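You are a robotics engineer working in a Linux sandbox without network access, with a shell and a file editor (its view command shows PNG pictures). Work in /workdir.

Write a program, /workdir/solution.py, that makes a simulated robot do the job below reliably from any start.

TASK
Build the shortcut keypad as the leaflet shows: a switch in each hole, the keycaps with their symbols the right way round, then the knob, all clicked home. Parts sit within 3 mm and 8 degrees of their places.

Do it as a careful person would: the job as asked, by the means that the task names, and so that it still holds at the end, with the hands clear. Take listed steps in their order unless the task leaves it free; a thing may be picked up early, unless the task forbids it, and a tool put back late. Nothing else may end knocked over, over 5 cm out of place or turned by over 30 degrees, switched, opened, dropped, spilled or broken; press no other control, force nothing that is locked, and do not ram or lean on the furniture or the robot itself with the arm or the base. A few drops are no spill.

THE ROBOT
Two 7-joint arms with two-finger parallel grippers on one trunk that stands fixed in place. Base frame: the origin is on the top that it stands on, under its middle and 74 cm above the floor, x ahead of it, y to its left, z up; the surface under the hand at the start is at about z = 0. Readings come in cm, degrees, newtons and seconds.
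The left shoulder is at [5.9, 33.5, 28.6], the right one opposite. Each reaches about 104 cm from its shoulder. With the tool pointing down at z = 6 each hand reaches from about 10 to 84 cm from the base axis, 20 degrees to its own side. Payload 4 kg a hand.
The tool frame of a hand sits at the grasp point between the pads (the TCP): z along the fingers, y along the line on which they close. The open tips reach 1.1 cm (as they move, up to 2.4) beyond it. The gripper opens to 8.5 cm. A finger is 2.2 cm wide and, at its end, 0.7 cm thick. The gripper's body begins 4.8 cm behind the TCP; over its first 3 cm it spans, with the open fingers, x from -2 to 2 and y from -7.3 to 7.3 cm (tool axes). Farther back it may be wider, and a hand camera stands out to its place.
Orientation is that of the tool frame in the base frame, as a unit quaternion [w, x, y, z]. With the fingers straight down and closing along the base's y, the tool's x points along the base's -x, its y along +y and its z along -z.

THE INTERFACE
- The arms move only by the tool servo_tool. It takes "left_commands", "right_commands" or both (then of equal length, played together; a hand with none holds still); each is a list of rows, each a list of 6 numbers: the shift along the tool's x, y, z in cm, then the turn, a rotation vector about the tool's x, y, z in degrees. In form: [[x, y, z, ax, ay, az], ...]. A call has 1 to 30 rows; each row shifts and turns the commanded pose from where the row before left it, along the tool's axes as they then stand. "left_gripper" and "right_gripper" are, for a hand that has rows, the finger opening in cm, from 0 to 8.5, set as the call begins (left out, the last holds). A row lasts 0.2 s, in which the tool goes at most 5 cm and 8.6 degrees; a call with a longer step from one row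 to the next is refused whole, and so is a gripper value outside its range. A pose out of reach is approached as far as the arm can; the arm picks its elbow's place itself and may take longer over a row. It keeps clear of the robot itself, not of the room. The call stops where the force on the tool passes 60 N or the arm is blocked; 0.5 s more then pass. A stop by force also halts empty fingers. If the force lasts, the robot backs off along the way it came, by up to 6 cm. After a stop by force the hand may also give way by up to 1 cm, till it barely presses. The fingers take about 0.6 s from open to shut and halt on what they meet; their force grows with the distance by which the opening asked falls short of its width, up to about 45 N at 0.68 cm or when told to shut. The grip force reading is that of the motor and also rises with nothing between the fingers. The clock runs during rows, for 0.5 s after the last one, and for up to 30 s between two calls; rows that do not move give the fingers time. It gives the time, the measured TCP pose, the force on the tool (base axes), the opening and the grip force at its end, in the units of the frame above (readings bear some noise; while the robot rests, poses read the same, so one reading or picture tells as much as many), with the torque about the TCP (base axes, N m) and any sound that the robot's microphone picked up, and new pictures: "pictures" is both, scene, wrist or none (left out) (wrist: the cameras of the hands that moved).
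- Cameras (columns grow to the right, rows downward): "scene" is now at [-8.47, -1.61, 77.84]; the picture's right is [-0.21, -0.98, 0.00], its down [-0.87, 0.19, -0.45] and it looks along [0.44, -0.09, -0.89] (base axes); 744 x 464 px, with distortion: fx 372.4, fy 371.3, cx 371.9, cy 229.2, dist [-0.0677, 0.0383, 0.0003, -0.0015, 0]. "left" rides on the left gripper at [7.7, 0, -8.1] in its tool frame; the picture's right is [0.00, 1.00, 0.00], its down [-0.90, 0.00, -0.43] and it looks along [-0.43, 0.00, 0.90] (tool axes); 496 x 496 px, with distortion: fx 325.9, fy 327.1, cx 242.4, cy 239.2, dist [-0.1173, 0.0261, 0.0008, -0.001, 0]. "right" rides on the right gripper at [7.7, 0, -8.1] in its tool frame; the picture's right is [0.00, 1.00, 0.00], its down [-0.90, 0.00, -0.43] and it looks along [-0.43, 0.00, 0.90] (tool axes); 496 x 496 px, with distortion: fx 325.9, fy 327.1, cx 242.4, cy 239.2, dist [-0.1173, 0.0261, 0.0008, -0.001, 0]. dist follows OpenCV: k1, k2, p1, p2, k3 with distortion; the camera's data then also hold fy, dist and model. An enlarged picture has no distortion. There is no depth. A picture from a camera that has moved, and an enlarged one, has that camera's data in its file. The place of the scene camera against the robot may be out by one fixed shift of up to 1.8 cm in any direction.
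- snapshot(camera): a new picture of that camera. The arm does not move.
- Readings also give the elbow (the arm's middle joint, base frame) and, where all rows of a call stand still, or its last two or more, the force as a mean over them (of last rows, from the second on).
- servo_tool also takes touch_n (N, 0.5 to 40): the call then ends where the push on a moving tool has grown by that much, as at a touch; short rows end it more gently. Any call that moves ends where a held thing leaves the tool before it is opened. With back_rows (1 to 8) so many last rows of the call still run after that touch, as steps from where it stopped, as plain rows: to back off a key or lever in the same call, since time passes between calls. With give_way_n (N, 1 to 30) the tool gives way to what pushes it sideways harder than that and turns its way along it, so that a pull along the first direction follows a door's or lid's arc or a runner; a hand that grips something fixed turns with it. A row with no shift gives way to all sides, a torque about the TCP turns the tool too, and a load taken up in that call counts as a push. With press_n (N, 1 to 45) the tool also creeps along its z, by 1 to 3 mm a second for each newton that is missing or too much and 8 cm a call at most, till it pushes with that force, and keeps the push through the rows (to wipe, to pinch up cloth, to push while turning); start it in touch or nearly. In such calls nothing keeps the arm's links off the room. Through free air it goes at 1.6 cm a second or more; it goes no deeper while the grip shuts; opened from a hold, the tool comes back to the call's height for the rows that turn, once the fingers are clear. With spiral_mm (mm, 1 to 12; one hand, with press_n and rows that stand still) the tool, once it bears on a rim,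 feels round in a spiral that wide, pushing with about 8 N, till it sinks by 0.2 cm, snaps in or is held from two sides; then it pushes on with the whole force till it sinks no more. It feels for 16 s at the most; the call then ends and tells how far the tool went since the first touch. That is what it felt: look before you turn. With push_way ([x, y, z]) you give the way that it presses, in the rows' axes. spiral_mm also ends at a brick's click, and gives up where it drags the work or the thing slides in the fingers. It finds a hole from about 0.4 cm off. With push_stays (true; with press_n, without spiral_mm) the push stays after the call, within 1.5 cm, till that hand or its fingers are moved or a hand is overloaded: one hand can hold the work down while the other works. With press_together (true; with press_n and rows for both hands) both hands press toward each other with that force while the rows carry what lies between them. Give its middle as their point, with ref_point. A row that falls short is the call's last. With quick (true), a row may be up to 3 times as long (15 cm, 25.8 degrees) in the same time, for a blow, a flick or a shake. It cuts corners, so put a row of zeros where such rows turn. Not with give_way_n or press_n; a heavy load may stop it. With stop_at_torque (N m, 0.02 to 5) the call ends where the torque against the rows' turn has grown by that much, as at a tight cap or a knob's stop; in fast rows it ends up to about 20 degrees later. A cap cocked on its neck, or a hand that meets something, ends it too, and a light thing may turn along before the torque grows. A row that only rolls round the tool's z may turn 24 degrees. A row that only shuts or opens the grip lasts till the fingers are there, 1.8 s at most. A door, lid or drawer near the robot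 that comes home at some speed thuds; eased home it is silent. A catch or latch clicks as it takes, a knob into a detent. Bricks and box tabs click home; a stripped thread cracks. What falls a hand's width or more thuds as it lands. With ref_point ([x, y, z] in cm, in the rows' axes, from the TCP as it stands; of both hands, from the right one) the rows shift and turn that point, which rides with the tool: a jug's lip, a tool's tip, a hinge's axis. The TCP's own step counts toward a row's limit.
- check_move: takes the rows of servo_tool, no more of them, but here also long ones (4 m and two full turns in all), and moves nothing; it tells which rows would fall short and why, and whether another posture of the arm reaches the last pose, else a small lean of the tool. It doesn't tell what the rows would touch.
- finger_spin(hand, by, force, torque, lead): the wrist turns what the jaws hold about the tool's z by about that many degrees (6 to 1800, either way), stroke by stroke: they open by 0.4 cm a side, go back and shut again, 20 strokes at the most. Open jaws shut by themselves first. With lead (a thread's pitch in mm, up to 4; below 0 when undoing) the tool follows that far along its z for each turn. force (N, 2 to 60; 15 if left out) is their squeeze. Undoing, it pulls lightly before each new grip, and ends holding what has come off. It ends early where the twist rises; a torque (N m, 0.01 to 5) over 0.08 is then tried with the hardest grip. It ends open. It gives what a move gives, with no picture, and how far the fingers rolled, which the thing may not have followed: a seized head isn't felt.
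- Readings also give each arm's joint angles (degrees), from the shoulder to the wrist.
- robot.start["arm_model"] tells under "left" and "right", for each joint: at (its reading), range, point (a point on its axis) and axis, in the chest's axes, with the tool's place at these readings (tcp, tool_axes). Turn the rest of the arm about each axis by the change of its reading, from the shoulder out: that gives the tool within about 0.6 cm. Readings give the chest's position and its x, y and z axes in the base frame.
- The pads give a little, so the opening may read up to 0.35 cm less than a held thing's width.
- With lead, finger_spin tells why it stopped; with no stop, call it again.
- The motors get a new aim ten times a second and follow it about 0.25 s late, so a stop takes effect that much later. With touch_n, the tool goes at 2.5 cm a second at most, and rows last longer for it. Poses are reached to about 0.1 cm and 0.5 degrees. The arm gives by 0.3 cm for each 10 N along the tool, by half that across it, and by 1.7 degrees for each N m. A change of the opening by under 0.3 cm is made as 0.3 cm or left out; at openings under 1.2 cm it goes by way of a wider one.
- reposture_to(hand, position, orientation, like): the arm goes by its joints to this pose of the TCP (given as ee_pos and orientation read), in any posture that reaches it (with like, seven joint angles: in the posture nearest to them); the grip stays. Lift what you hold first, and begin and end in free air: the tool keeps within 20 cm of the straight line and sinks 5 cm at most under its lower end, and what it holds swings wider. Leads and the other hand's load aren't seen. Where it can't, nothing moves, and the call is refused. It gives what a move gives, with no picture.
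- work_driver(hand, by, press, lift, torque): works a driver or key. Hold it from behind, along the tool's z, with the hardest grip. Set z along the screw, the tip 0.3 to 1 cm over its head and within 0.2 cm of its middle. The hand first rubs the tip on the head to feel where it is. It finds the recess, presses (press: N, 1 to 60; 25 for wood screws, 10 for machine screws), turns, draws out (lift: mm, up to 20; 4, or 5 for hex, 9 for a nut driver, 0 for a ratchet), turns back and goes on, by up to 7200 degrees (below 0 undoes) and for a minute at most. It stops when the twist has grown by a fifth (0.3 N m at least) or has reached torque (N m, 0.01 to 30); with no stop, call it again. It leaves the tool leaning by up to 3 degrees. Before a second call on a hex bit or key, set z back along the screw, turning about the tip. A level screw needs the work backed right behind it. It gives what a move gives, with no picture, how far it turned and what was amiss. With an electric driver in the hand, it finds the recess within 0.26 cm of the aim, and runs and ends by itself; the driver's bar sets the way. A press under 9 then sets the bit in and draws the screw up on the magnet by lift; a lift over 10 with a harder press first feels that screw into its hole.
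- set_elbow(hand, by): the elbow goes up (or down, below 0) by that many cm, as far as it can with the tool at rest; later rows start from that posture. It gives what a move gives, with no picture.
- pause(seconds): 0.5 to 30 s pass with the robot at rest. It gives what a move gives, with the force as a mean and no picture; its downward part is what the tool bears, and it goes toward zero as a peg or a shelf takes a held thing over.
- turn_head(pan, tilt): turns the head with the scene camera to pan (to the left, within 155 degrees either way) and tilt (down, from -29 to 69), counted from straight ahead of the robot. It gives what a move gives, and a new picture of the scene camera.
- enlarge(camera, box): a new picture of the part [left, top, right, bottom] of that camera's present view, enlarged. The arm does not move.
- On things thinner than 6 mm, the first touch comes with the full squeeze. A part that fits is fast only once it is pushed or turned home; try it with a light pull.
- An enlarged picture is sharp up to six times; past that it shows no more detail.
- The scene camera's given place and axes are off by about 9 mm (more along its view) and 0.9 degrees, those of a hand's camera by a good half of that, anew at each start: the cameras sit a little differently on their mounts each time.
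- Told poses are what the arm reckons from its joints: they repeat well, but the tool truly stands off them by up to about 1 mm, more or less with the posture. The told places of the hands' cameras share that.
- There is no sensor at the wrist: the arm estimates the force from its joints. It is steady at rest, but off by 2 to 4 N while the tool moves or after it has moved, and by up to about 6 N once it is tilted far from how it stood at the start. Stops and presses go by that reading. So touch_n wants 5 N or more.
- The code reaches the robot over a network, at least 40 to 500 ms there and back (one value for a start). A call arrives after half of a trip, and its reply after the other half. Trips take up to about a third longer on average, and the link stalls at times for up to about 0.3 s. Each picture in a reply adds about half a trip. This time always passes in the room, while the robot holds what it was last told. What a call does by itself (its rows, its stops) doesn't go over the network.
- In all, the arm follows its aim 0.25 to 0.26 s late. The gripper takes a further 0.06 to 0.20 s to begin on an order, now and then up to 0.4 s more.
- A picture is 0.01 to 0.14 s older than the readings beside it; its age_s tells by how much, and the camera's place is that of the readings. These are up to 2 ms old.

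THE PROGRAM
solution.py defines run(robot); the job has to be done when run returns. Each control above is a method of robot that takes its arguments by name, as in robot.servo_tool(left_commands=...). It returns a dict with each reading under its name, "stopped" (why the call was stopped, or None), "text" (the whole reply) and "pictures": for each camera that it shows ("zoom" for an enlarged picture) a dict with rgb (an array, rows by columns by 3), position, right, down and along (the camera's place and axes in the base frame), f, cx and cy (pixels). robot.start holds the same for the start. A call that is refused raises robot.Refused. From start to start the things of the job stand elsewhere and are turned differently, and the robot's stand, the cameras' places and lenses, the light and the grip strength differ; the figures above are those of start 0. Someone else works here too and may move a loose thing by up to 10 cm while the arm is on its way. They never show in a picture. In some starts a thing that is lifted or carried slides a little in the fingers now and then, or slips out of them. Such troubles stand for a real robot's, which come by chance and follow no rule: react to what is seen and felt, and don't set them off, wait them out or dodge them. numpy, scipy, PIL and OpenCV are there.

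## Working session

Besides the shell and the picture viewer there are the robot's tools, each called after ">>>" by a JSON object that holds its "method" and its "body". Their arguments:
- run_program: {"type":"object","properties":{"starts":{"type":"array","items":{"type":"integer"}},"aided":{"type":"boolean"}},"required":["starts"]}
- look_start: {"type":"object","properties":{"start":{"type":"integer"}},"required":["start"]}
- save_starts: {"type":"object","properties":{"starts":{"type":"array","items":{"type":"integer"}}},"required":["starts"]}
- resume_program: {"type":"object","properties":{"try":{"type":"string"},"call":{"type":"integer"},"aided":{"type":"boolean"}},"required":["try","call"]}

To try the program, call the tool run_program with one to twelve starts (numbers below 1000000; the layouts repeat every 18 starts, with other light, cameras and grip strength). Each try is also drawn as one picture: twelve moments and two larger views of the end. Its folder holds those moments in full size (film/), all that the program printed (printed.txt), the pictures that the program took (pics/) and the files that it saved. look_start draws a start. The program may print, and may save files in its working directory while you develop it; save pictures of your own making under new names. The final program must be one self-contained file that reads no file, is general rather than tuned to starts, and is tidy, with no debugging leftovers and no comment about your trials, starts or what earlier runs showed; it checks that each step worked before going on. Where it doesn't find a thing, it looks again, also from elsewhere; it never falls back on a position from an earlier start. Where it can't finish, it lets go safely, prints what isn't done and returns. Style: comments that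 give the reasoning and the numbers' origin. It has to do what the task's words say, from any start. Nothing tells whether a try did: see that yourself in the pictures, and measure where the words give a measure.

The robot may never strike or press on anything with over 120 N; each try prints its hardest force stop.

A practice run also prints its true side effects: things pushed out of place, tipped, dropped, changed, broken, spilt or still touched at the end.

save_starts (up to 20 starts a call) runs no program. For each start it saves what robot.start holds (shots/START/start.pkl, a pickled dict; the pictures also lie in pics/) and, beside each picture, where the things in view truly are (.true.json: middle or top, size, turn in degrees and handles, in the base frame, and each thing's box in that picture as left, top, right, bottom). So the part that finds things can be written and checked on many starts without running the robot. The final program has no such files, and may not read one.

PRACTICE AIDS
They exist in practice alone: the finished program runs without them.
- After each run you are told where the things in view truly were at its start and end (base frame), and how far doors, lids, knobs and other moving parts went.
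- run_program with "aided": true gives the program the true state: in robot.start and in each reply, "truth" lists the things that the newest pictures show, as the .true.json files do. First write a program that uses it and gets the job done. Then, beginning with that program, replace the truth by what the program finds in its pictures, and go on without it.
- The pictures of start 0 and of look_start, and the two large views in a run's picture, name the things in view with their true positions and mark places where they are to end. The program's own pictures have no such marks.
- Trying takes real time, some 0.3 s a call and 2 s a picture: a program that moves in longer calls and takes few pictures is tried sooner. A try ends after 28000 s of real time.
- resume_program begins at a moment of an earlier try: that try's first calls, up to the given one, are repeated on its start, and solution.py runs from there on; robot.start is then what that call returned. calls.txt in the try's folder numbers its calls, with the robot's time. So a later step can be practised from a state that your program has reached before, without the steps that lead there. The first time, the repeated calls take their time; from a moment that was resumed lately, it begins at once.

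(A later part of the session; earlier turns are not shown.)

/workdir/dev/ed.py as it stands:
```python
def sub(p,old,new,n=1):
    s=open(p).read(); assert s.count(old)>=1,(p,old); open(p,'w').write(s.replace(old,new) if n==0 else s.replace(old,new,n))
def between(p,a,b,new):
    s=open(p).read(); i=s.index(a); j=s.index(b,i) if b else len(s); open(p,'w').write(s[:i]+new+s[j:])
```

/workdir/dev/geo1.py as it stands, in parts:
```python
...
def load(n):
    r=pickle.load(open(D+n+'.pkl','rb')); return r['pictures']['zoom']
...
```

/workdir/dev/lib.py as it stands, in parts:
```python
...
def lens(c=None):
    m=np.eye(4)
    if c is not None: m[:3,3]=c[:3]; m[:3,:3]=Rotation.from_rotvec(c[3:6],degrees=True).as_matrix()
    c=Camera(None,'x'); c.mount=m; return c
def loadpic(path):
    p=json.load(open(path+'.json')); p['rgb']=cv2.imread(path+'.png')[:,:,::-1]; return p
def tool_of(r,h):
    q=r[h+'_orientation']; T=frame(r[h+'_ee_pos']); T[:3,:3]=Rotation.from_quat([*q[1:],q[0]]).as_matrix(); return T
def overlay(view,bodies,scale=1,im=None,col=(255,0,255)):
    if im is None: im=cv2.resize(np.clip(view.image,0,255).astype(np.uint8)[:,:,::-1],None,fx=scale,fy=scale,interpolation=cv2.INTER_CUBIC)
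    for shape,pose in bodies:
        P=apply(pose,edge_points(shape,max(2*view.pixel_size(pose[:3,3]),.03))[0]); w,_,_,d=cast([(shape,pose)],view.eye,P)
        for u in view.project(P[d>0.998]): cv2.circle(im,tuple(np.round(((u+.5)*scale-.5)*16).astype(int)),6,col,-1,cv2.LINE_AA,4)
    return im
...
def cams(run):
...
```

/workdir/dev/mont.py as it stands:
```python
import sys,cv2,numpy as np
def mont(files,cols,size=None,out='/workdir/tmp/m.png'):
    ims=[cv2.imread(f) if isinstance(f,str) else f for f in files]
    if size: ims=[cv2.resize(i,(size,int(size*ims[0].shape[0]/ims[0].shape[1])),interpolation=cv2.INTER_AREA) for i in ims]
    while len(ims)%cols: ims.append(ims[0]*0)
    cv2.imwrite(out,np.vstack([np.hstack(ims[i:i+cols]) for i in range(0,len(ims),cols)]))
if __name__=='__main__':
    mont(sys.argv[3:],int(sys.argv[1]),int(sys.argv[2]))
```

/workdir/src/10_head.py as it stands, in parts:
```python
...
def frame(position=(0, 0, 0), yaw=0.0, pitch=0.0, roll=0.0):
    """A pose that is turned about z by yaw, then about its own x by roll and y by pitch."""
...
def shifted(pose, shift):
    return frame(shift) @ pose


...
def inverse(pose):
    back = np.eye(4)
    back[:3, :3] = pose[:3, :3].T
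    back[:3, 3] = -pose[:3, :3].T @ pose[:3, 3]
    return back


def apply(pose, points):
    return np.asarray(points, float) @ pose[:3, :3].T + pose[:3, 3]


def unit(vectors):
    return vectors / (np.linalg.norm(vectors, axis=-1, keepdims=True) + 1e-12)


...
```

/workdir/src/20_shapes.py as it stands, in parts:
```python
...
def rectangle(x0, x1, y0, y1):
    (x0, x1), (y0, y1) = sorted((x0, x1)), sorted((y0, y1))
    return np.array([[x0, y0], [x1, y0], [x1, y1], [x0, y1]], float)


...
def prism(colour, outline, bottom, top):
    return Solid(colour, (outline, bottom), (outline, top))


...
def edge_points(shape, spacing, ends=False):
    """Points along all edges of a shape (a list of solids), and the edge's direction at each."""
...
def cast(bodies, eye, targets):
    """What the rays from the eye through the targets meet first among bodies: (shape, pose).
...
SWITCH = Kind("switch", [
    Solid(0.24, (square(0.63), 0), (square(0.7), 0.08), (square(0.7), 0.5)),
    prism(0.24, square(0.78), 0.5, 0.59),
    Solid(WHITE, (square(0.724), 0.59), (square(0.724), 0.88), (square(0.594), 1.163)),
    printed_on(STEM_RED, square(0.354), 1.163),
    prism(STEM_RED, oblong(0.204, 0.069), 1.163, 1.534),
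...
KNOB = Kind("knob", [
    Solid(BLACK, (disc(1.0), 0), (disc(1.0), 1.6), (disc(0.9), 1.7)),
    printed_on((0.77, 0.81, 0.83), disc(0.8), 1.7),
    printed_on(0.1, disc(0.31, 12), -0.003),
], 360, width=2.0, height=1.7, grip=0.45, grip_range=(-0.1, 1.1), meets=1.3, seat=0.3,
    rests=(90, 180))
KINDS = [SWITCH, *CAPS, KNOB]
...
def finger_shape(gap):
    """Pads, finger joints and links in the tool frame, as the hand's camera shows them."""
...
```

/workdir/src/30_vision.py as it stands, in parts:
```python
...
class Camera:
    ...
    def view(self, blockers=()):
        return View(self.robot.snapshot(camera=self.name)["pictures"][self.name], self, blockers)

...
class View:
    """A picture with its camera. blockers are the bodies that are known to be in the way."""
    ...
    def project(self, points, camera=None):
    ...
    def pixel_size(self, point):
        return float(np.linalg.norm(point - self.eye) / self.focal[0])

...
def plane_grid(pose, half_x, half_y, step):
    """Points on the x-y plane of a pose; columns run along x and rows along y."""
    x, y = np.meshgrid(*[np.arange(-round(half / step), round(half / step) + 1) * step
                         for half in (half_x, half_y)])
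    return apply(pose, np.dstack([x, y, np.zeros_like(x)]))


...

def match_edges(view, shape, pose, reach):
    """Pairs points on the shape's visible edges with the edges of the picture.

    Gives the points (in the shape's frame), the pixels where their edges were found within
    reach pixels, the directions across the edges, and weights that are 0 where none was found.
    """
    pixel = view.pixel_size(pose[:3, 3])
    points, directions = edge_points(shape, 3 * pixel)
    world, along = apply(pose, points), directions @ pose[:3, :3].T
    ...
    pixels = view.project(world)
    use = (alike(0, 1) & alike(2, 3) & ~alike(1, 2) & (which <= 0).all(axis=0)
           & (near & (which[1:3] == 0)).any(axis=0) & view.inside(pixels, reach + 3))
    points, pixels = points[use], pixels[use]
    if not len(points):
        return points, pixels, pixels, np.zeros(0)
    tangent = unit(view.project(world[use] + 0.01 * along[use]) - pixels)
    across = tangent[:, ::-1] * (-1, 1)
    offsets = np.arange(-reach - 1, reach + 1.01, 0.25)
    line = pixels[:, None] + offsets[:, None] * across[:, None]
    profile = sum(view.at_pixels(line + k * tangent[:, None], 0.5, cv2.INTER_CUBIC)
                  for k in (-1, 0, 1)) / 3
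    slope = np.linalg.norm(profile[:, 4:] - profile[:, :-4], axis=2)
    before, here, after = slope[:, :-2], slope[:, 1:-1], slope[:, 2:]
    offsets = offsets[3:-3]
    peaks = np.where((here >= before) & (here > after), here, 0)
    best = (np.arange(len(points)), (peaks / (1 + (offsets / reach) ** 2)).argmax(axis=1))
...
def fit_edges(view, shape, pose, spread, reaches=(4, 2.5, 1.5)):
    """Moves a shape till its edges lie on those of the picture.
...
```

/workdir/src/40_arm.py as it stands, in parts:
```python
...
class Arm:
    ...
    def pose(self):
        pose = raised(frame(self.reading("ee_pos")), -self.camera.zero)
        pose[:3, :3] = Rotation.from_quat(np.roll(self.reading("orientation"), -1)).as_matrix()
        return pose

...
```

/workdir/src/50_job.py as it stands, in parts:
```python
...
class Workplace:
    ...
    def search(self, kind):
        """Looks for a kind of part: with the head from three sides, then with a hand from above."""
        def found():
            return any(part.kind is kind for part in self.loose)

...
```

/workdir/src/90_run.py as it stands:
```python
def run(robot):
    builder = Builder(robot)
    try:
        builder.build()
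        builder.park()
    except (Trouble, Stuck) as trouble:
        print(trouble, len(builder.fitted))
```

View /workdir/runs/014_start0/film.png

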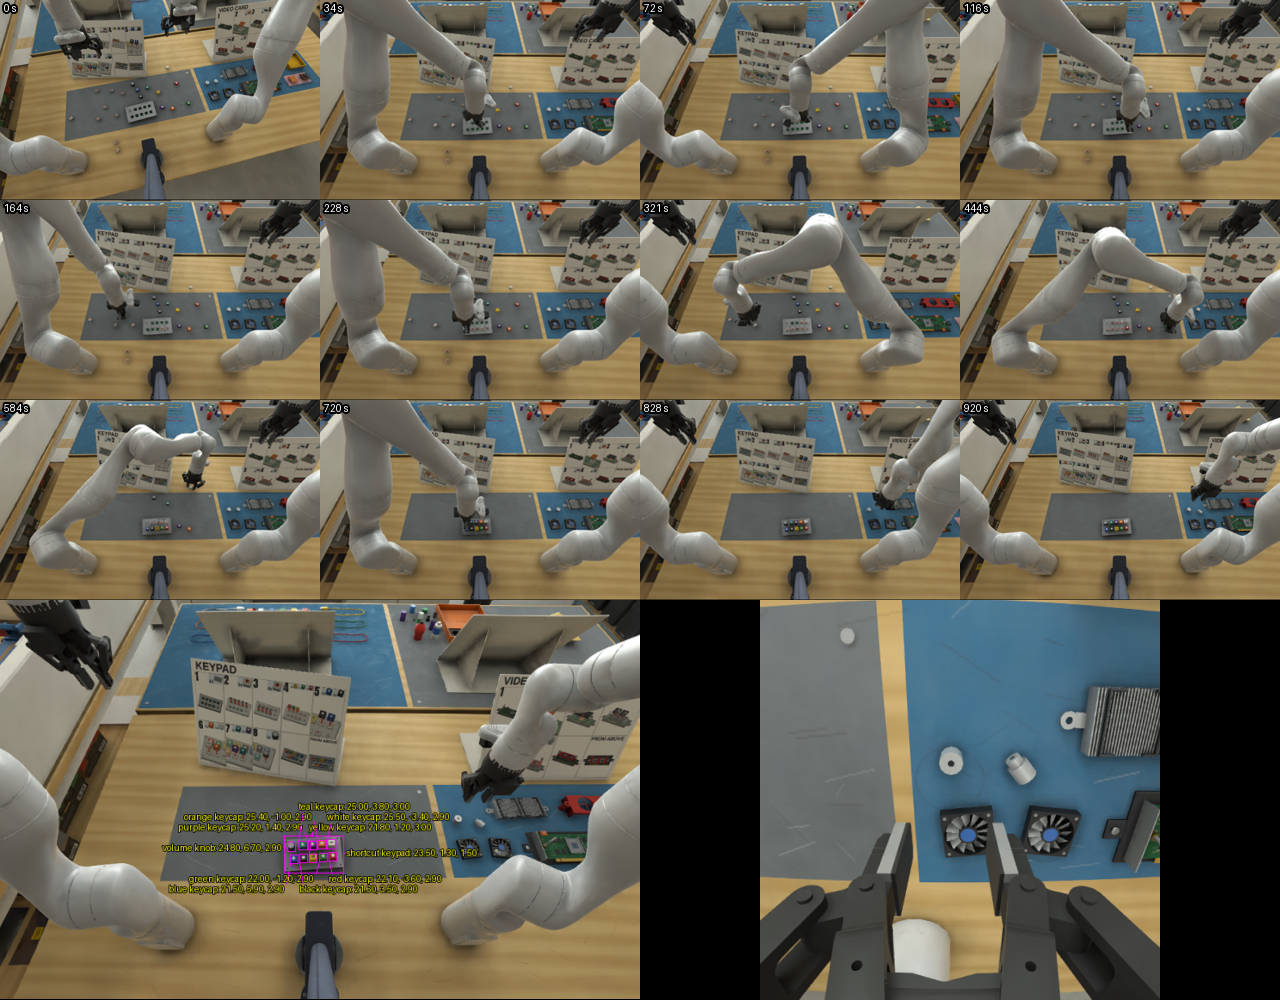

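```bash
cd /workdir && sed -n '/=== step 18/,$p' runs/014_start0/log.txt | cut -c1-170 | head -34; echo ----1; sed -n '/=== step 10/,$p' runs/014_start1/log.txt | cut -c1-250 | head -16; echo ----2;  sed -n '/=== step 18/,$p' runs/014_start2/log.txt | grep -v "~" | cut -c1-200 | head; grep survey runs/014_start2/log.txt | head -1
```

```text
  777  === step 18 knob
  778  plan left knob (41.00 2.65 0.00 | -0.4 -0.0 0.0) grip (41.00 2.65 2.79 | 89.6 180.0 0.0) to (25.07 6.69 4.71 | 92.7 -180.0 0.0) home 82
  778~   travel left (41.00 2.65 8.79 | 89.6 180.0 0.0) 1 [40.0, 26.5, -22.7, 120.6, 18.0, 36.1, 12.5]
  780    seen [('kno', [41.0, 2.7], 0.94)] [(0.89, 0.95, [0.99])]
  780  plan left knob (41.00 2.66 0.00 | 1.9 -0.0 -0.0) grip (41.00 2.66 2.79 | 91.9 180.0 0.0) to (25.07 6.69 4.71 | 92.7 -180.0 0.0) home 82
  780~   travel left (41.00 2.66 7.19 | 91.9 180.0 0.0) 1 [25.7, 38.7, -22.7, 99.8, 19.6, 45.7, 32.2]
  781~    settle [-0.01 -0.05  4.44] [0.3 0.  0.4]
  784~    sink 7 2.31 [0.4, 1.5, 2.2] None stopped in row 21 (left hand): the force on the tool changed by as muc
  784    bench True 0.03
  786    gripped 0.51 (40.99 2.58 2.82 | 91.5 179.9 -0.4) 1.95 16.6 [-0.2, 0.1, 0.1]
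  787~   travel left (25.07 6.69 7.21 | 92.7 -180.0 0.0) 1 [26.8, 39.8, -21.5, 100.9, 20.2, 42.9, 29.8]
  790    held [-0.281  0.088  3.082] [-89.8   3.   -3.7] moved [-0.2   0.08  0.29] 0.57 1.95
  791    keypad fit (23.64 1.28 1.64 | 92.7 0.0 0.0) 0.92 0.61
  793~    sink 10 6.25 [-0.4, 0.7, 1.2] None None
  793~    settle [0.01 0.   1.25] [ 0.4 -0.1 -0.3]
  793    hover [-0.08 -0.08 -1.25] [ 0.4 -0.1 -0.3]
  797~    sink 7 5.61 [0.4, 0.6, 0.7] None stopped in row 11 (left hand): the force on the tool changed by as muc
  797    touch [ 0.07 -0.02 -0.62] [ 0.3  0.2 -0.3] [0.4, 0.6, 0.7]
  801~    sink 12 5.3 [-0.7, 1.4, 0.1] None stopped in row 9 (left hand): the force on the tool changed by as much
  801    touch 2 [-0.01  0.05 -0.31] False
  809~    sink 20 4.1 [-0.1, 0.6, -0.2] None stopped in row 21 (left hand): the force on the tool changed by as muc
  815~    sink 30 4.09 [-0.7, -0.6, 1.0] None stopped in row 13 (left hand): the force on the tool changed by as muc
  823~    sink 40 4.09 [-0.3, 0.5, 1.8] None stopped in row 16 (left hand): the force on the tool changed by as muc
  823    pressed False [0.16 0.17 0.89] [-0.3, 0.5, 1.8] 1.92
  827    keypad fit (23.48 1.35 1.63 | 93.8 -0.0 0.0) 0.95 0.59
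  827    home? knob [ 0. -0.  0.] 0.0 (1.0, 0.0, [0.93])
  827~   travel left (45.00 43.00 38.00 | 180.0 180.0 0.0) 1 [44.6, 24.8, -18.7, 123.1, 20.5, 37.2, 8.2]
  869  survey [('kno', [33, -43], 0.85, 177), ('kno', [33, -38], 0.89, 177)]
  870  plan right knob (32.65 -43.26 1.68 | -1.0 -177.6 2.2) grip (33.57 -43.25 2.55 | 179.0 140.0 0.0) to (32.73 -44.95 1.98 | -86.2 -130.0 0.0) aside 306
  870~   travel right (32.61 -43.23 8.72 | 179.0 180.0 0.0) 1 [-3.2, 11.9, 14.7, 79.6, -3.0, 88.7, 17.8]
  880    seen [] []
  880  TROUBLE Trouble('the knob does not lie as expected')
  899  plan right knob (32.17 -42.97 1.73 | -0.0 178.7 0.0) grip (33.14 -42.97 2.63 | 180.0 140.0 0.0) to (32.30 -44.72 1.97 | -86.2 -130.0 0.0) aside 307
  900~   travel right (32.18 -42.97 8.80 | 180.0 180.0 0.0) 1 [-8.7, 11.2, 14.6, 129.2, -4.4, 40.1, 25.4]
----1
  409  === step 10 green keycap
  410  plan right green keycap (76.75 -6.73 0.00 | 82.3 -0.0 0.0) grip (76.69 -7.13 2.70 | -97.7 -156.0 0.0) to (43.34 5.68 2.71 | 177.8 -156.0 0.0) aside 225
  410~   travel right (76.69 -7.13 8.70 | -97.7 -156.0 0.0) 1 [43.6, 32.2, 3.0, 104.1, -2.6, 43.7, -41.7]
  418    seen [('yel', [67.8, 1.8], 0.92), ('kno', [83.1, 2.6], 0.82)] []
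  418  TROUBLE Trouble('the green keycap does not lie as expected')
  428~   travel right (45.00 -43.00 38.00 | 180.0 180.0 0.0) 1 [5.3, 70.1, -32.9, 24.6, 8.8, 78.7, 66.4]
  463  survey [('ora', [65, -2], 0.92, 0), ('yel', [68, 2], 0.91, 0), ('gre', [77, -7], 0.84, 0), ('kno', [84, 2], 0.85, 177), ('tea', [60, 3], 0.9, 0), ('pur', [60, -7], 0.92, 0), ('whi', [73, 13], 0.87, 0), ('kno', [52, 7], 0.96, 0), ('bla', [54, -
  465  plan right green keycap (76.75 -6.73 0.00 | 82.2 -0.0 0.0) grip (76.69 -7.13 2.70 | -97.8 -156.0 0.0) to (43.34 5.68 2.71 | 177.8 -156.0 0.0) aside 224
  465~   travel right (76.69 -7.13 8.70 | -97.8 -156.0 0.0) 1 [-21.9, 12.9, -9.4, 78.5, 1.9, 89.1, 12.8]
  474    seen [('yel', [67.8, 1.8], 0.9), ('kno', [83.1, 2.6], 0.84)] []
  474  TROUBLE Trouble('the green keycap does not lie as expected')
  484~   travel right (45.00 -43.00 38.00 | 180.0 180.0 0.0) 1 [5.1, 70.3, -33.8, 24.2, 9.9, 78.8, 66.0]
  522  survey [('ora', [65, -2], 0.93, 0), ('yel', [68, 2], 0.92, 0), ('gre', [77, -7], 0.84, 0), ('kno', [84, 2], 0.84, 177), ('tea', [60, 3], 0.92, 0), ('pur', [60, -7], 0.92, 0), ('whi', [73, 13], 0.87, 0), ('kno', [52, 7], 0.95, 0), ('bla', [54, 
  523  plan right green keycap (76.75 -6.73 0.00 | 82.3 -0.0 0.0) grip (76.70 -7.13 2.70 | -97.7 -156.0 0.0) to (43.34 5.68 2.71 | 177.8 -156.0 0.0) aside 225
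  524~   travel right (76.70 -7.13 8.70 | -97.7 -156.0 0.0) 1 [-22.7, 12.7, -10.5, 78.8, 2.1, 88.8, 12.5]
  532    seen [('yel', [67.8, 1.9], 0.9), ('kno', [83.1, 2.6], 0.81)] []
----2
 1018  === step 18 knob
 1018  plan right knob (40.04 -7.76 0.00 | -0.7 -0.0 0.0) grip (40.04 -7.76 2.79 | 179.3 180.0 0.0) to (55.13 -9.24 4.69 | -174.1 -180.0 -0.0) home 3
 1020    seen [('kno', [40.0, -7.8], 0.87)] [(0.77, 0.86, [0.97])]
 1020  plan right knob (39.99 -7.76 0.00 | 0.0 0.0 -0.0) grip (39.99 -7.76 2.79 | -180.0 180.0 0.0) to (55.13 -9.24 4.69 | -174.1 -180.0 -0.0) home 3
 1024    bench True 0.01
 1026    gripped 0.45 (40.00 -7.77 2.74 | 179.8 179.8 -0.1) 1.99 18.6 [-0.5, -0.7, -1.9]
 1031    held [-0.019 -0.037  2.747] [179.9  -0.1  -0.1] moved [-0.02 -0.03  0.01] 0.89 1.99
 1031    keypad fit (49.70 -8.12 1.60 | 5.9 -0.0 0.0) 0.79 0.56
 1034    hover [-0.01 -0.01 -1.25] [-0.1  0.2  0.1]
 1039    touch [-0.01 -0.   -0.13] [-0.1  0.2  0.1] [-1.5, 1.1, 1.3]
  122  survey [('red', [63, 3], 0.94, 0), ('yel', [69, -1], 0.91, 0), ('pur', [71, -8], 0.93, 0), ('tea', [59, 1], 0.89, 0), ('whi', [75, -9], 0.85, 0), ('blu', [62, -18], 0.91, 0), ('gre', [77, -16], 0.9, 0), ('ora', [53, 7], 0.92, 0), ('kno', [40, -8], 0.93, 0), ('swi', [28, -5], 0.86, 0), ('swi', [30, -1], 0.86, 0), ('swi', [28, -11], 0.87, 0), ('swi', [39, -14], 0.88, 0), ('swi', [33, -7], 0.85, 0), ('swi', [43, 7], 0.88, 0), ('swi', [47, 4], 0.87, 0), ('swi', [55, 1], 0.88, 0), ('bla', [50, -29], 0.93, 0), ('swi', [21, -16], 0.83, 0)]
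```

```bash
cd /workdir && for s in 0 1 2 3; do echo "## $s"; grep -E "=== step|touch \[|pressed|held \[|home\?" runs/014_start$s/log.txt | python -c "
import sys,re
o=''
for l in sys.stdin:
    if '=== step' in l: print(o); o=l.split()[4][:3]
    elif 'held' in l: w=re.findall(r'\[(.*?)\]',l); o+=' H['+' '.join(w[2].split())+']'+l.split()[-2]
    elif 'touch' in l: o+=' T['+' '.join(re.findall(r'\[(.*?)\]',l)[0].split())+']'
    elif 'pressed' in l: o+=' P'+l.split()[2][0]+'['+' '.join(re.findall(r'\[(.*?)\]',l)[0].split())+']'
    else: o+=' '+re.search(r'\(1.0, (.*?)\)',l)[1]
print(o)" | cut -c1-200; done
```

```text
## 0

swi H[-0.1 -0.03 0.05]0.69 T[-0.06 -0.01 -0.06] PT[-0.09 0.02 0.07] 1.0, [0.95]
swi H[-0.06 0.07 0.03]0.71 T[-0.01 0.06 -0.11] PT[-0.02 0.07 0.03] 1.0, [0.93]
swi H[-0.12 -0.02 0.02]0.75 T[-0.06 -0.06 -0.12] PT[-0.1 -0.03 -0.] 1.0, [0.94]
swi H[-0.08 0.02 0.04]0.73 T[-0.05 -0.01 -0.1] PT[-0.08 0.01 0.05] 1.0, [0.92]
swi H[-0.11 0.08 0.06]0.77 T[-0.06 -0.01 -0.11] PT[-0.07 0.01 0.01] 1.0, [0.96]
swi H[0.04 -0.12 0.09]0.63 T[-0.04 0.02 -0.05] PT[-0.04 -0. 0.09] 1.0, [0.89]
swi H[-0.02 -0.13 0.1]0.57 T[0.01 0.01 -0.36] H[-0.01 0. -0.05]0.58 T[-0.05 0. -0.1] PT[-0.07 -0.05 0.04] 1.0, [0.89]
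swi H[0.03 -0.04 0.1]0.63 T[-0.05 0.01 -0.05] PT[-0.06 0.01 0.1] 1.0, [0.91]
swi H[-0.01 -0.15 0.06]0.6 T[0.01 -0.05 -0.12] PT[0. -0.01 0.05] 1.0, [0.91]
red H[-0.05 -0.07 -0.01]0.87 T[0.01 0.05 -0.2] PT[0.09 0.03 0.64] 1.0, [0.98]
gre H[0.04 -0.03 -0.04]0.82 T[0.08 0.01 -0.2] PT[0.06 -0.01 0.65] 1.0, [0.97, 0.85, 0.8, 0.84]
yel H[-0.07 0.01 -0.05]0.79 T[0.04 -0.06 -0.22] PF[0.05 -0.01 0.64] 1.0, [0.97, 0.9]
bla H[0.03 0.11 -0.01]0.84 T[0.06 -0.03 -0.17] PT[0.07 -0.02 0.67] 1.0, [0.97]
blu H[0.84 0.12 -0.97]0.48 T[-0.03 0.03 -0.18] PT[-0.05 0.04 0.67] 1.0, [0.98, 0.9, 0.89, 0.89]
whi H[-0.03 0.08 -0.01]0.51 T[0.05 -0.02 -0.18] PT[0.07 -0.04 0.7] 1.0, [0.85, 0.34]
ora H[0.06 -0.03 -0.07]0.78 T[0.05 0.01 -0.22] PT[0.12 0.01 0.63] 1.0, [0.98]
pur H[0.04 0.03 -0.02]0.77 T[0.01 0. -0.19] PT[0.09 0.02 0.65] 1.0, [0.97]
tea H[0.01 -0.01 -0.06]0.78 T[0.03 -0.01 -0.19] PF[0.04 -0.02 0.66] 1.0, [0.96, 0.87, 0.88, 0.86]
kno H[-0.2 0.08 0.29]0.57 T[0.07 -0.02 -0.62] PF[0.16 0.17 0.89] 0.0, [0.93]
## 1

swi H[-0.01 0.09 0.06]0.79 T[-0.05 0.01 -0.07] PT[-0.08 0.09 0.05] 1.0, [0.95]
swi H[-0.07 0.09 0.08]0.76 T[-0.04 -0.02 -0.09] PT[-0.05 0.02 0.02] 1.0, [0.96]
swi H[-0.05 0.02 0.08]0.79 T[-0.02 -0.02 -0.09] PT[-0.02 0.01 0.02] 1.0, [0.95]
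swi H[-0.02 0.04 0.11]0.76 T[-0.03 -0.01 -0.09] PT[-0.02 0.04 0.03] 1.0, [0.96]
swi H[-0.09 0.07 0.08]0.77 T[0.03 -0.01 -0.35] PT[-0.04 0.03 0.05] 1.0, [0.96]
swi H[-0.07 0.06 0.09]0.8 T[-0.05 -0.02 -0.07] PT[-0.05 0.04 0.04] 1.0, [0.96]
swi H[-0.06 0.05 0.08]0.77 T[-0.02 -0.02 -0.09] PT[-0.06 0.03 0.03] 1.0, [0.96]
swi H[-0.05 -0.01 0.08]0.78 T[-0. 0.01 -0.1] PT[-0.02 -0.01 0.03] 1.0, [0.95]
swi H[-0.14 0.15 0.07]0.68 T[-0.04 0.01 -0.06] PT[-0.05 0.01 0.05] 0.97, [0.96]
red H[-0.01 0.11 0.05]0.87 T[0.05 -0. -0.14] PT[0.04 0.08 0.18] 1.0, [0.98]
gre
## 2

swi H[-0.13 -0.02 0.1]0.59 T[-0.01 -0.01 -0.37] H[0.09 0. -0.06]0.59 T[-0.05 0.01 -0.12] PT[-0.06 0.05 0.02] 0.9, [0.94]
swi H[-0.06 -0.11 0.11]0.57 T[0.02 -0.01 -0.31] PT[-0.02 -0.03 0.12] 0.91, [0.93]
swi H[0.58 -0.11 -0.51]0.11 T[-0.02 0.02 -0.38] H[0.07 0.01 -0.03]0.59 T[-0. -0.04 -0.1] PT[-0.02 0. 0.01] 0.94, [0.93]
swi H[-0.16 -0.05 0.09]0.57 T[-0.08 0.02 -0.17] PT[-0.08 -0.01 0.11] 0.88, [0.93]
swi H[-0.08 -0.03 0.06]0.57 T[-0.04 0. -0.39] H[0.06 0.01 -0.05]0.59 T[-0.04 -0.01 -0.13] PT[-0.04 0.01 0.02] 0.91, [0.94]
swi H[-0.06 -0.13 0.05]0.56 T[-0.01 0. -0.06] PT[-0.05 0.02 0.07] 0.85, [0.93]
swi H[-0.14 -0.08 0.1]0.6 T[0.03 -0.05 -0.33] H[0.04 -0.02 -0.03]0.64 T[-0.05 -0.01 -0.05] PT[-0.07 -0.02 0.04] 0.91, [0.94]
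swi H[-0.06 -0.02 0.07]0.59 T[0.07 -0.03 -0.38] H[0.04 0.01 -0.01]0.59 T[-0.01 0.03 -0.08] PT[-0.07 0.04 0.04] 0.89, [0.93]
swi H[0.29 0.1 -0.64]0.46 H[-0.18 0.11 0.16]0.39 H[-0.13 0.1 0.1]0.41 H[0.09 0.1 -0.23]0.42 H[-0.11 0.14 0.05]0.57 T[-0.04 0. -0.13] PT[-0.03 -0. 0.03] 0.97, [0.95]
red H[0.02 0.12 -0.02]0.84 T[0.03 -0.03 -0.2] PT[0.01 -0.07 0.14] 1.0, [0.97]
gre H[0.07 -0.06 0.02]0.84 T[0.04 0.01 -0.17] PT[0.03 0.02 0.35] 1.0, [0.97, 0.84, 0.78, 0.84]
yel H[0.08 -0.15 -0.03]0.79 T[-0.01 -0.01 -0.17] PT[0.01 0.04 0.45] 1.0, [0.95, 0.89]
bla H[0.1 -0.01 0.01]0.81 T[0.03 0.01 -0.11] PT[0.07 0.03 0.44] 1.0, [0.97]
blu H[0.14 -0.13 -0.02]0.81 T[0.03 0.01 -0.19] PT[0.13 -0.02 0.66] 1.0, [0.97, 0.89, 0.89, 0.88]
whi H[0.06 -0.05 -0.07]0.53 T[0.04 -0.01 -0.19] PT[0.08 -0.03 0.38] 1.0, [0.92, 0.41]
ora H[0.2 -0.15 -0.]0.82 T[0.08 -0.03 -0.18] PT[0.04 0.04 0.56] 1.0, [0.97]
pur H[0.01 -0.02 -0.02]0.8 T[0.05 0.02 -0.19] PF[0.01 0.01 0.67] 1.0, [0.98]
tea H[0.03 -0.02 -0.02]0.78 T[0.04 -0.01 -0.21] PT[0.12 -0.01 0.36] 1.0, [0.97, 0.88, 0.89, 0.89]
kno H[-0.02 -0.03 0.01]0.89 T[-0.01 -0. -0.13] PF[-0.02 -0.03 0.68] 0.0, [0.95]
## 3

swi H[-0.06 -0.03 0.09]0.64 T[-0.04 -0.02 -0.03] PT[-0. -0.08 0.08] 0.97, [0.95]
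swi H[-0.1 0.05 0.07]0.64 T[0.02 0.02 -0.08] PT[0.05 -0.01 0.06] 0.94, [0.93]
swi H[-0.05 0.02 0.06]0.67 T[-0.04 0.01 -0.08] PT[0. -0.03 0.03] 1.0, [0.96]
swi H[0.05 -0.01 0.03]0.63 T[0. -0.01 -0.09] PT[-0.04 -0.01 0.03] 0.94, [0.95]
swi H[-0.08 -0. 0.13]0.36 H[-0.03 -0.02 0.07]0.65 T[-0.03 0.03 -0.06] PT[-0.02 0.08 0.07] 0.92, [0.95]
swi H[-0.14 -0.09 0.06]0.53 T[-0.05 -0.04 -0.08] PT[-0.06 0.01 0.05] 0.97, [0.95]
swi H[-0.16 0.02 0.07]0.58 T[-0.06 -0.03 -0.08] PT[-0.06 -0.02 0.05] 0.97, [0.93]
swi H[-0.07 -0.09 0.08]0.64 T[-0.02 -0. -0.08] PT[-0.03 0. 0.04] 1.0, [0.93]
swi H[0.03 -0.1 0.04]0.42 H[-0.11 -0.06 0.19]0.5 H[-0.15 -0.13 0.18]0.31 H[-0.08 -0.07 0.15]0.29 H[-0.08 -0.1 0.1]0.48 T[-0.04 0.05 -0.11] PT[-0.05 0.04 0.03] 0.8, [0.92]
red H[-0.01 -0.21 -0.]0.81 T[0.01 0.02 -0.13] PT[0.04 0. 0.24] 1.0, [0.97]
gre H[-0.06 -0.2 -0.01]0.79 T[0.06 0.03 -0.15] PT[0.05 0.03 0.62] 1.0, [0.95, 0.83, 0.78, 0.83]
yel H[0.14 -0.08 -0.1]0.81 T[0.05 0.04 -0.18] PT[0.07 0.03 0.67] 1.0, [0.94, 0.88]
bla H[-0.08 -0.05 0.05]0.81 T[0.02 0.01 -0.11] PT[0.1 -0.01 0.73] 0.92, [0.97]
blu H[0.02 -0.14 -0.18]0.71 T[0.09 0.02 -0.3] PT[0.09 -0.05 -0.14] 1.0, [0.97, 0.88, 0.9, 0.88]
whi H[-0. -0.15 -0.05]0.44 H[0.04 -0.1 -0.04]0.43 H[-0.02 -0.11 -0.04]0.44 H[-0. -0.11 0.03]0.08 H[-0.02 -0.13 -0.02]0.4 H[-0.05 -0.1 -0.01]0.43 H[0.01 -0.16 -0.05]0.43
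```

```bash
cd /workdir && sed -n '/=== step 10/,/=== step 12/p' runs/014_start3/log.txt | grep -E "sink|pressed|home\?|step" | cut -c1-150; sed -n '/=== step 0/,/TROUBLE/p' runs/014_start3/log.txt | cut -c1-150 | tail -7; cat runs/014_start*/log.txt | grep "sink" | grep -oP "\] \K.*?(?= (None|stopped))" | sort | uniq -c
```

```text
  658  === step 10 green keycap
  665~    sink 7 2.29 [0.5, -1.6, -0.2] None stopped in row 21 (right hand): the force on the tool changed by as mu
  676~    sink 10 5.29 [1.2, -0.4, 0.8] None None
  680~    sink 7 4.81 [0.0, -2.3, 1.3] None stopped in row 9 (right hand): the force on the tool changed by as muc
  688~    sink 20 4.04 [1.2, -2.0, 3.3] pop stopped in row 19 (right hand): the force on the tool changed by as mu
  695~    sink 30 4.04 [-0.4, -0.5, 2.7] snap stopped in row 15 (right hand): the force on the tool changed by as mu
  695    pressed True [0.05 0.03 0.62] [-0.4, -0.5, 2.7] 1.79
  699    home? green keycap [-0.03 -0.02  0.  ] 0.2 (1.0, 1.0, [0.95, 0.83, 0.78, 0.83])
  699  === step 11 yellow keycap
  706~    sink 7 2.25 [0.4, -2.0, 0.9] None stopped in row 20 (right hand): the force on the tool changed by as mu
  718~    sink 10 5.21 [0.1, -3.2, -0.2] None None
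  723~    sink 7 4.79 [0.3, -2.7, 1.4] None stopped in row 9 (right hand): the force on the tool changed by as muc
  731~    sink 20 3.94 [1.0, -1.3, 1.4] snap stopped in row 19 (right hand): the force on the tool changed by as mu
  731    pressed True [0.07 0.03 0.67] [1.0, -1.3, 1.4] 1.79
  734    home? yellow keycap [ 0.   -0.01 -0.  ] 0.2 (1.0, 1.0, [0.94, 0.88])
  734  === step 12 black keycap
  122  plan left switch (43.83 10.51 0.00 | 49.8 0.0 0.0) grip (43.83 10.51 2.92 | -130.2 180.0 0.0) to (37.85 -14.51 4.02 | -114.0 180.0 0.0) home 8
  122~   travel left (43.83 10.51 7.32 | -130.2 180.0 0.0) 1 [29.3, 33.4, -2.0, 105.8, 1.4, 40.5, -82.3]
  123~    settle [ 0.03 -0.04  4.45] [0.4 0.  0.1]
  125~    sink 7 2.33 [1.9, -0.3, -1.4] None stopped in row 20 (left hand): the force on the tool changed by as muc
  125    bench True 0.01
  127    gripped 0.65 (43.82 10.47 2.98 | -130.3 -180.0 -0.4) 1.08 0.0 [1.9, 0.1, -3.3]
  127  TROUBLE Trouble('the fingers did not get the switch')
    273 None
      1 pop
     57 snap
```

```bash
cd /workdir && cat > dev/held_set.py <<'EOF'
exec(open('dev/lib.py').read())
def held_set(run):
    C=cams(run); st=int(run.split('start')[1]); s=pickle.load(open(f'shots/{st%18}/start.pkl','rb'))
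    pics=[f[:-5] for f in sorted(glob.glob(run+'/pics/*_zoom.json'),key=lambda f:int(os.path.basename(f).split('_')[0])) if json.load(open(f))['position'][2]<50]
    out=[]; kind=None; hand=None; i=0
    for l in open(run+'/log.txt'):
        if '=== step' in l: kind=next(k for k in KINDS if k.name==' '.join(l.split()[4:]))
        m=re.search(r' plan (\w+) ',l)
        if m: hand=m[1]
        m=re.search(r'gripped \S+ \((.*?)\|(.*?)\)',l)
        m=re.search(r'held \[(.*?)\] \[(.*?)\] moved \[(.*?)\] (\S+) (\S+)',l)
        if m:
            p,a,d=[np.array(m[k].split(),float) for k in (1,2,3)]
            yaw=a[0] if kind is KNOB else round(a[0]/90)*90
            held=frame(p-d)@frame(pitch=180)@frame(yaw=yaw); i+=1
            pic=loadpic(pics[i-1]); v=View(pic,C[hand])
            plain=loadpic(sorted(glob.glob(run+f'/pics/*_{hand}.png'))[0][:-4])
            tool=v.told@inverse(View(s['pictures'][hand],lens()).told)@tool_of(s,hand)
            v.blockers=[(finger_shape(float(m[5])),tool)]
            out.append(dict(run=run,i=i,kind=kind,view=v,tool=tool,held=held,gap=float(m[5]),score=float(m[4]),path=pics[i-1],hand=hand))
    return out
if __name__=='__main__':
    S=[e for r in sys.argv[1:] for e in held_set(r)]
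    bad=[e for e in S if e['score']<0.56 or e['kind'] is KNOB]
    seen=set(); ims=[]
    for e in bad:
        key=(e['run'],e['kind'].name,e['hand'])
        if key in seen: continue
        seen.add(key)
        e['view'].image=e['view'].image*1.5
        im=overlay(e['view'],[(e['kind'].shape,e['tool']@e['held'])]+e['view'].blockers)
        h,w=im.shape[:2]; im=im[int(h*.25):int(h*.85),int(w*.2):int(w*.8)]
        f=f'tmp/h{len(ims)}.png'; cv2.imwrite(f,im); ims.append(f); print(key,e['i'],e['score'],w)
    os.system('python dev/mont.py 4 400 '+' '.join(ims))
EOF
python dev/held_set.py runs/014_start{0,1,2,3}
```

```text
('runs/014_start0', 'blue keycap', 'left') 15 0.48 496
('runs/014_start0', 'white keycap', 'left') 16 0.51 496
('runs/014_start0', 'knob', 'left') 20 0.57 496
('runs/014_start2', 'switch', 'right') 4 0.11 496
('runs/014_start2', 'switch', 'left') 14 0.46 496
('runs/014_start2', 'white keycap', 'right') 24 0.53 496
('runs/014_start2', 'knob', 'right') 28 0.89 496
('runs/014_start3', 'switch', 'left') 5 0.36 496
('runs/014_start3', 'switch', 'right') 10 0.42 496
('runs/014_start3', 'white keycap', 'right') 20 0.44 496
```

View /workdir/tmp/m.png

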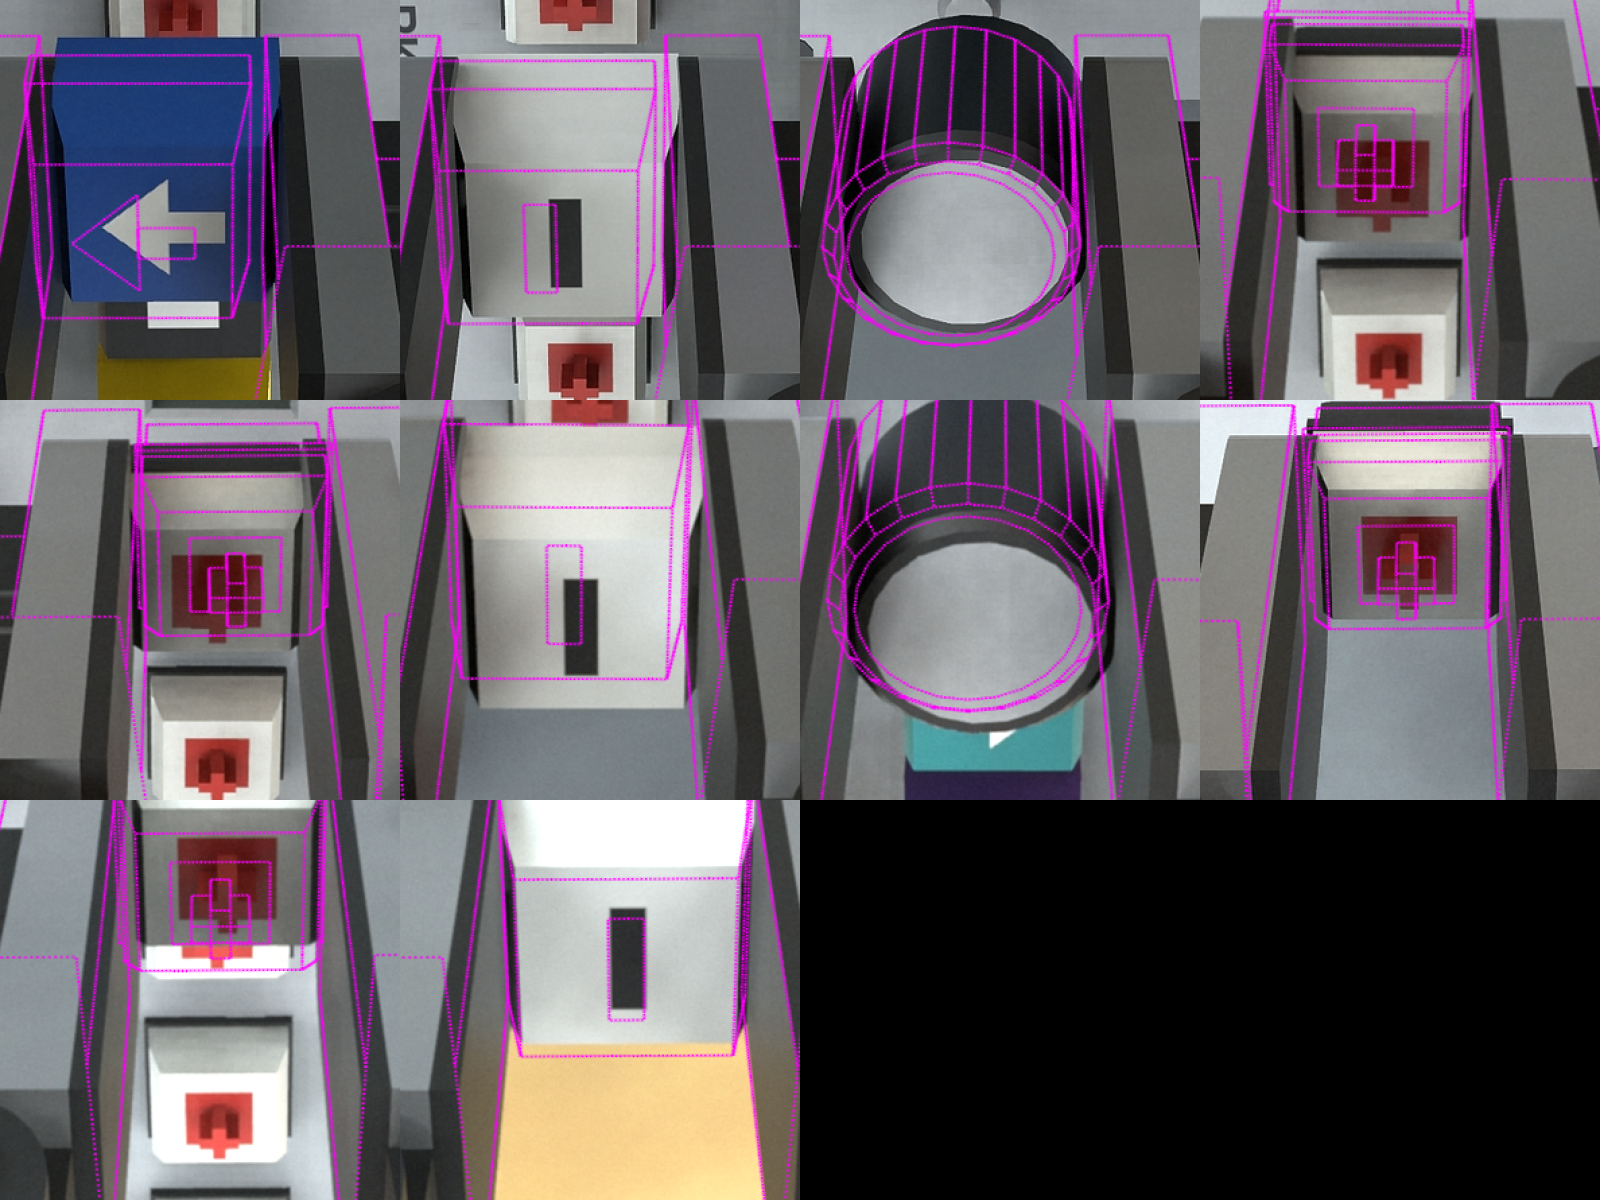

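```bash
cd /workdir && python - <<'EOF'
exec(open('dev/ed.py').read())
V='src/30_vision.py'
between(V,"def match_edges(","    offsets = np.arange(-reach - 1",'''def visible_edges(view, shape, pose):
    """Points on the edges that the shape shows (in its frame), with their pixels and the
    directions along the edges in the picture."""
    pixel = view.pixel_size(pose[:3, 3])
    points, directions = edge_points(shape, 3 * pixel)
    world, along = apply(pose, points), directions @ pose[:3, :3].T
    sideways = unit(np.cross(world - view.eye, along)) * pixel
    # Rays to both sides tell whether the point shows as one clean step between two faces.
    probes = np.concatenate([world + k * sideways for k in (-2.4, -0.6, 0.6, 2.4)])
    which, colour, normal, depth = (
        values.reshape(4, len(points), *values.shape[1:])
        for values in cast([(shape, pose), *view.blockers], view.eye, probes))

    def alike(i, j):
        return ((which[i] == which[j]) & (np.abs(colour[i] - colour[j]).sum(axis=1) < 0.05)
                & (np.linalg.norm(normal[i] - normal[j], axis=1) < 0.6))

    behind = (depth - 1) * view.focal[0] * pixel
    own = ((np.abs(behind[1:3]) < 6 * pixel) & (which[1:3] == 0)).any(axis=0)
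    use = own & alike(0, 1) & alike(2, 3) & ~alike(1, 2) & ((which <= 0) | (behind > 0.5)).all(axis=0)
    pixels = view.project(world[use])
    return points[use], pixels, unit(view.project(world[use] + 0.01 * along[use]) - pixels)


def slide_onto_edges(view, shape, pose, half):
    """Shifts a shape sideways, by up to half cm, to where most of its edges meet edges of the
    picture. Steps in brightness count by their ratio, so that shade makes no difference."""
    _, pixels, tangent = visible_edges(view, shape, pose)
    if not len(pixels):
        return pose
    soft = cv2.GaussianBlur(np.log(view.image + 15), (0, 0), 1.5)
    slopes = [cv2.Sobel(soft, -1, *order) / 8 for order in ((1, 0), (0, 1))]
    places = plane_grid(pose, half, half, 2 * view.pixel_size(pose[:3, 3])).reshape(-1, 3)
    trial = (pixels + (view.project(places) - view.project(pose[:3, 3]))[:, None]).astype(np.float32)
    slope_x, slope_y = (cv2.remap(slope, trial, None, cv2.INTER_NEAREST) for slope in slopes)
    across = np.linalg.norm(slope_y * tangent[:, :1] - slope_x * tangent[:, 1:], axis=2)
    best = places[np.minimum(across, 0.05).sum(axis=1).argmax()]
    return shifted(pose, best - pose[:3, 3])


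def match_edges(view, shape, pose, reach):
    """Pairs points on the shape's visible edges with the edges of the picture.

    Gives the points (in the shape's frame), the pixels where their edges were found within
    reach pixels, the directions across the edges, and weights that are 0 where none was found.
    """
    points, pixels, tangent = visible_edges(view, shape, pose)
    inside = view.inside(pixels, reach + 3)
    points, pixels, tangent = points[inside], pixels[inside], tangent[inside]
    if not len(points):
        return points, pixels, pixels, np.zeros(0)
    across = tangent[:, ::-1] * (-1, 1)
''')
EOF
cat > dev/t7.py <<'EOF'
exec(open('dev/held_set.py').read().split("if __name__")[0])
def pads(gap,a=0.14,b=0.76,L=3.75,tip=2.25,hx=1.1):
    return [prism(c,rectangle(-hx,hx,s*(gap/2+i),s*(gap/2+o)),tip-L,tip) for s in (-1,1) for c,i,o in ((.1,0,a),(.4,a,b))]
S=[e for r in sys.argv[1:] for e in held_set(r)]
seen=set(); ims=[]
for e in S:
    key=(e['run'],e['hand'])
    if key in seen or e['kind'] is not SWITCH: continue
    seen.add(key); v=e['view']; v.blockers=[]
    sh=pads(e['gap']); t=time.time()
    p=slide_onto_edges(v,sh,e['tool'],.5); t=time.time()-t
    p,sup=fit_edges(v,sh,p,(.3,.3,.001,0,0,0),(5,2.5))
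    print(key,e['gap'],(inverse(e['tool'])@p)[:3,3].round(2),round(sup,2),round(t,2))
    v.image=v.image*1.6; im=overlay(v,[(sh,p)]); f=f'tmp/h{len(ims)}.png'; cv2.imwrite(f,im); ims.append(f)
os.system('python dev/mont.py 3 496 '+' '.join(ims[:6]))
EOF
python dev/t7.py runs/014_start{0,1,2,3}
```

```text
('runs/014_start0', 'left') 1.44 [-0.21  0.11 -0.  ] 0.39 0.45
('runs/014_start0', 'right') 1.44 [-0.04 -0.02  0.  ] 0.38 0.21
('runs/014_start1', 'right') 1.44 [-0.29  0.01 -0.  ] 0.47 0.31
('runs/014_start1', 'left') 1.44 [-0.13 -0.09 -0.  ] 0.39 0.29
('runs/014_start2', 'right') 1.44 [-0.32  0.08 -0.  ] 0.37 0.24
('runs/014_start2', 'left') 1.44 [-0.32 -0.15 -0.  ] 0.33 0.2
('runs/014_start3', 'left') 1.45 [-0.28  0.11 -0.  ] 0.33 0.23
('runs/014_start3', 'right') 1.45 [-0.11  0.02 -0.  ] 0.34 0.55
```

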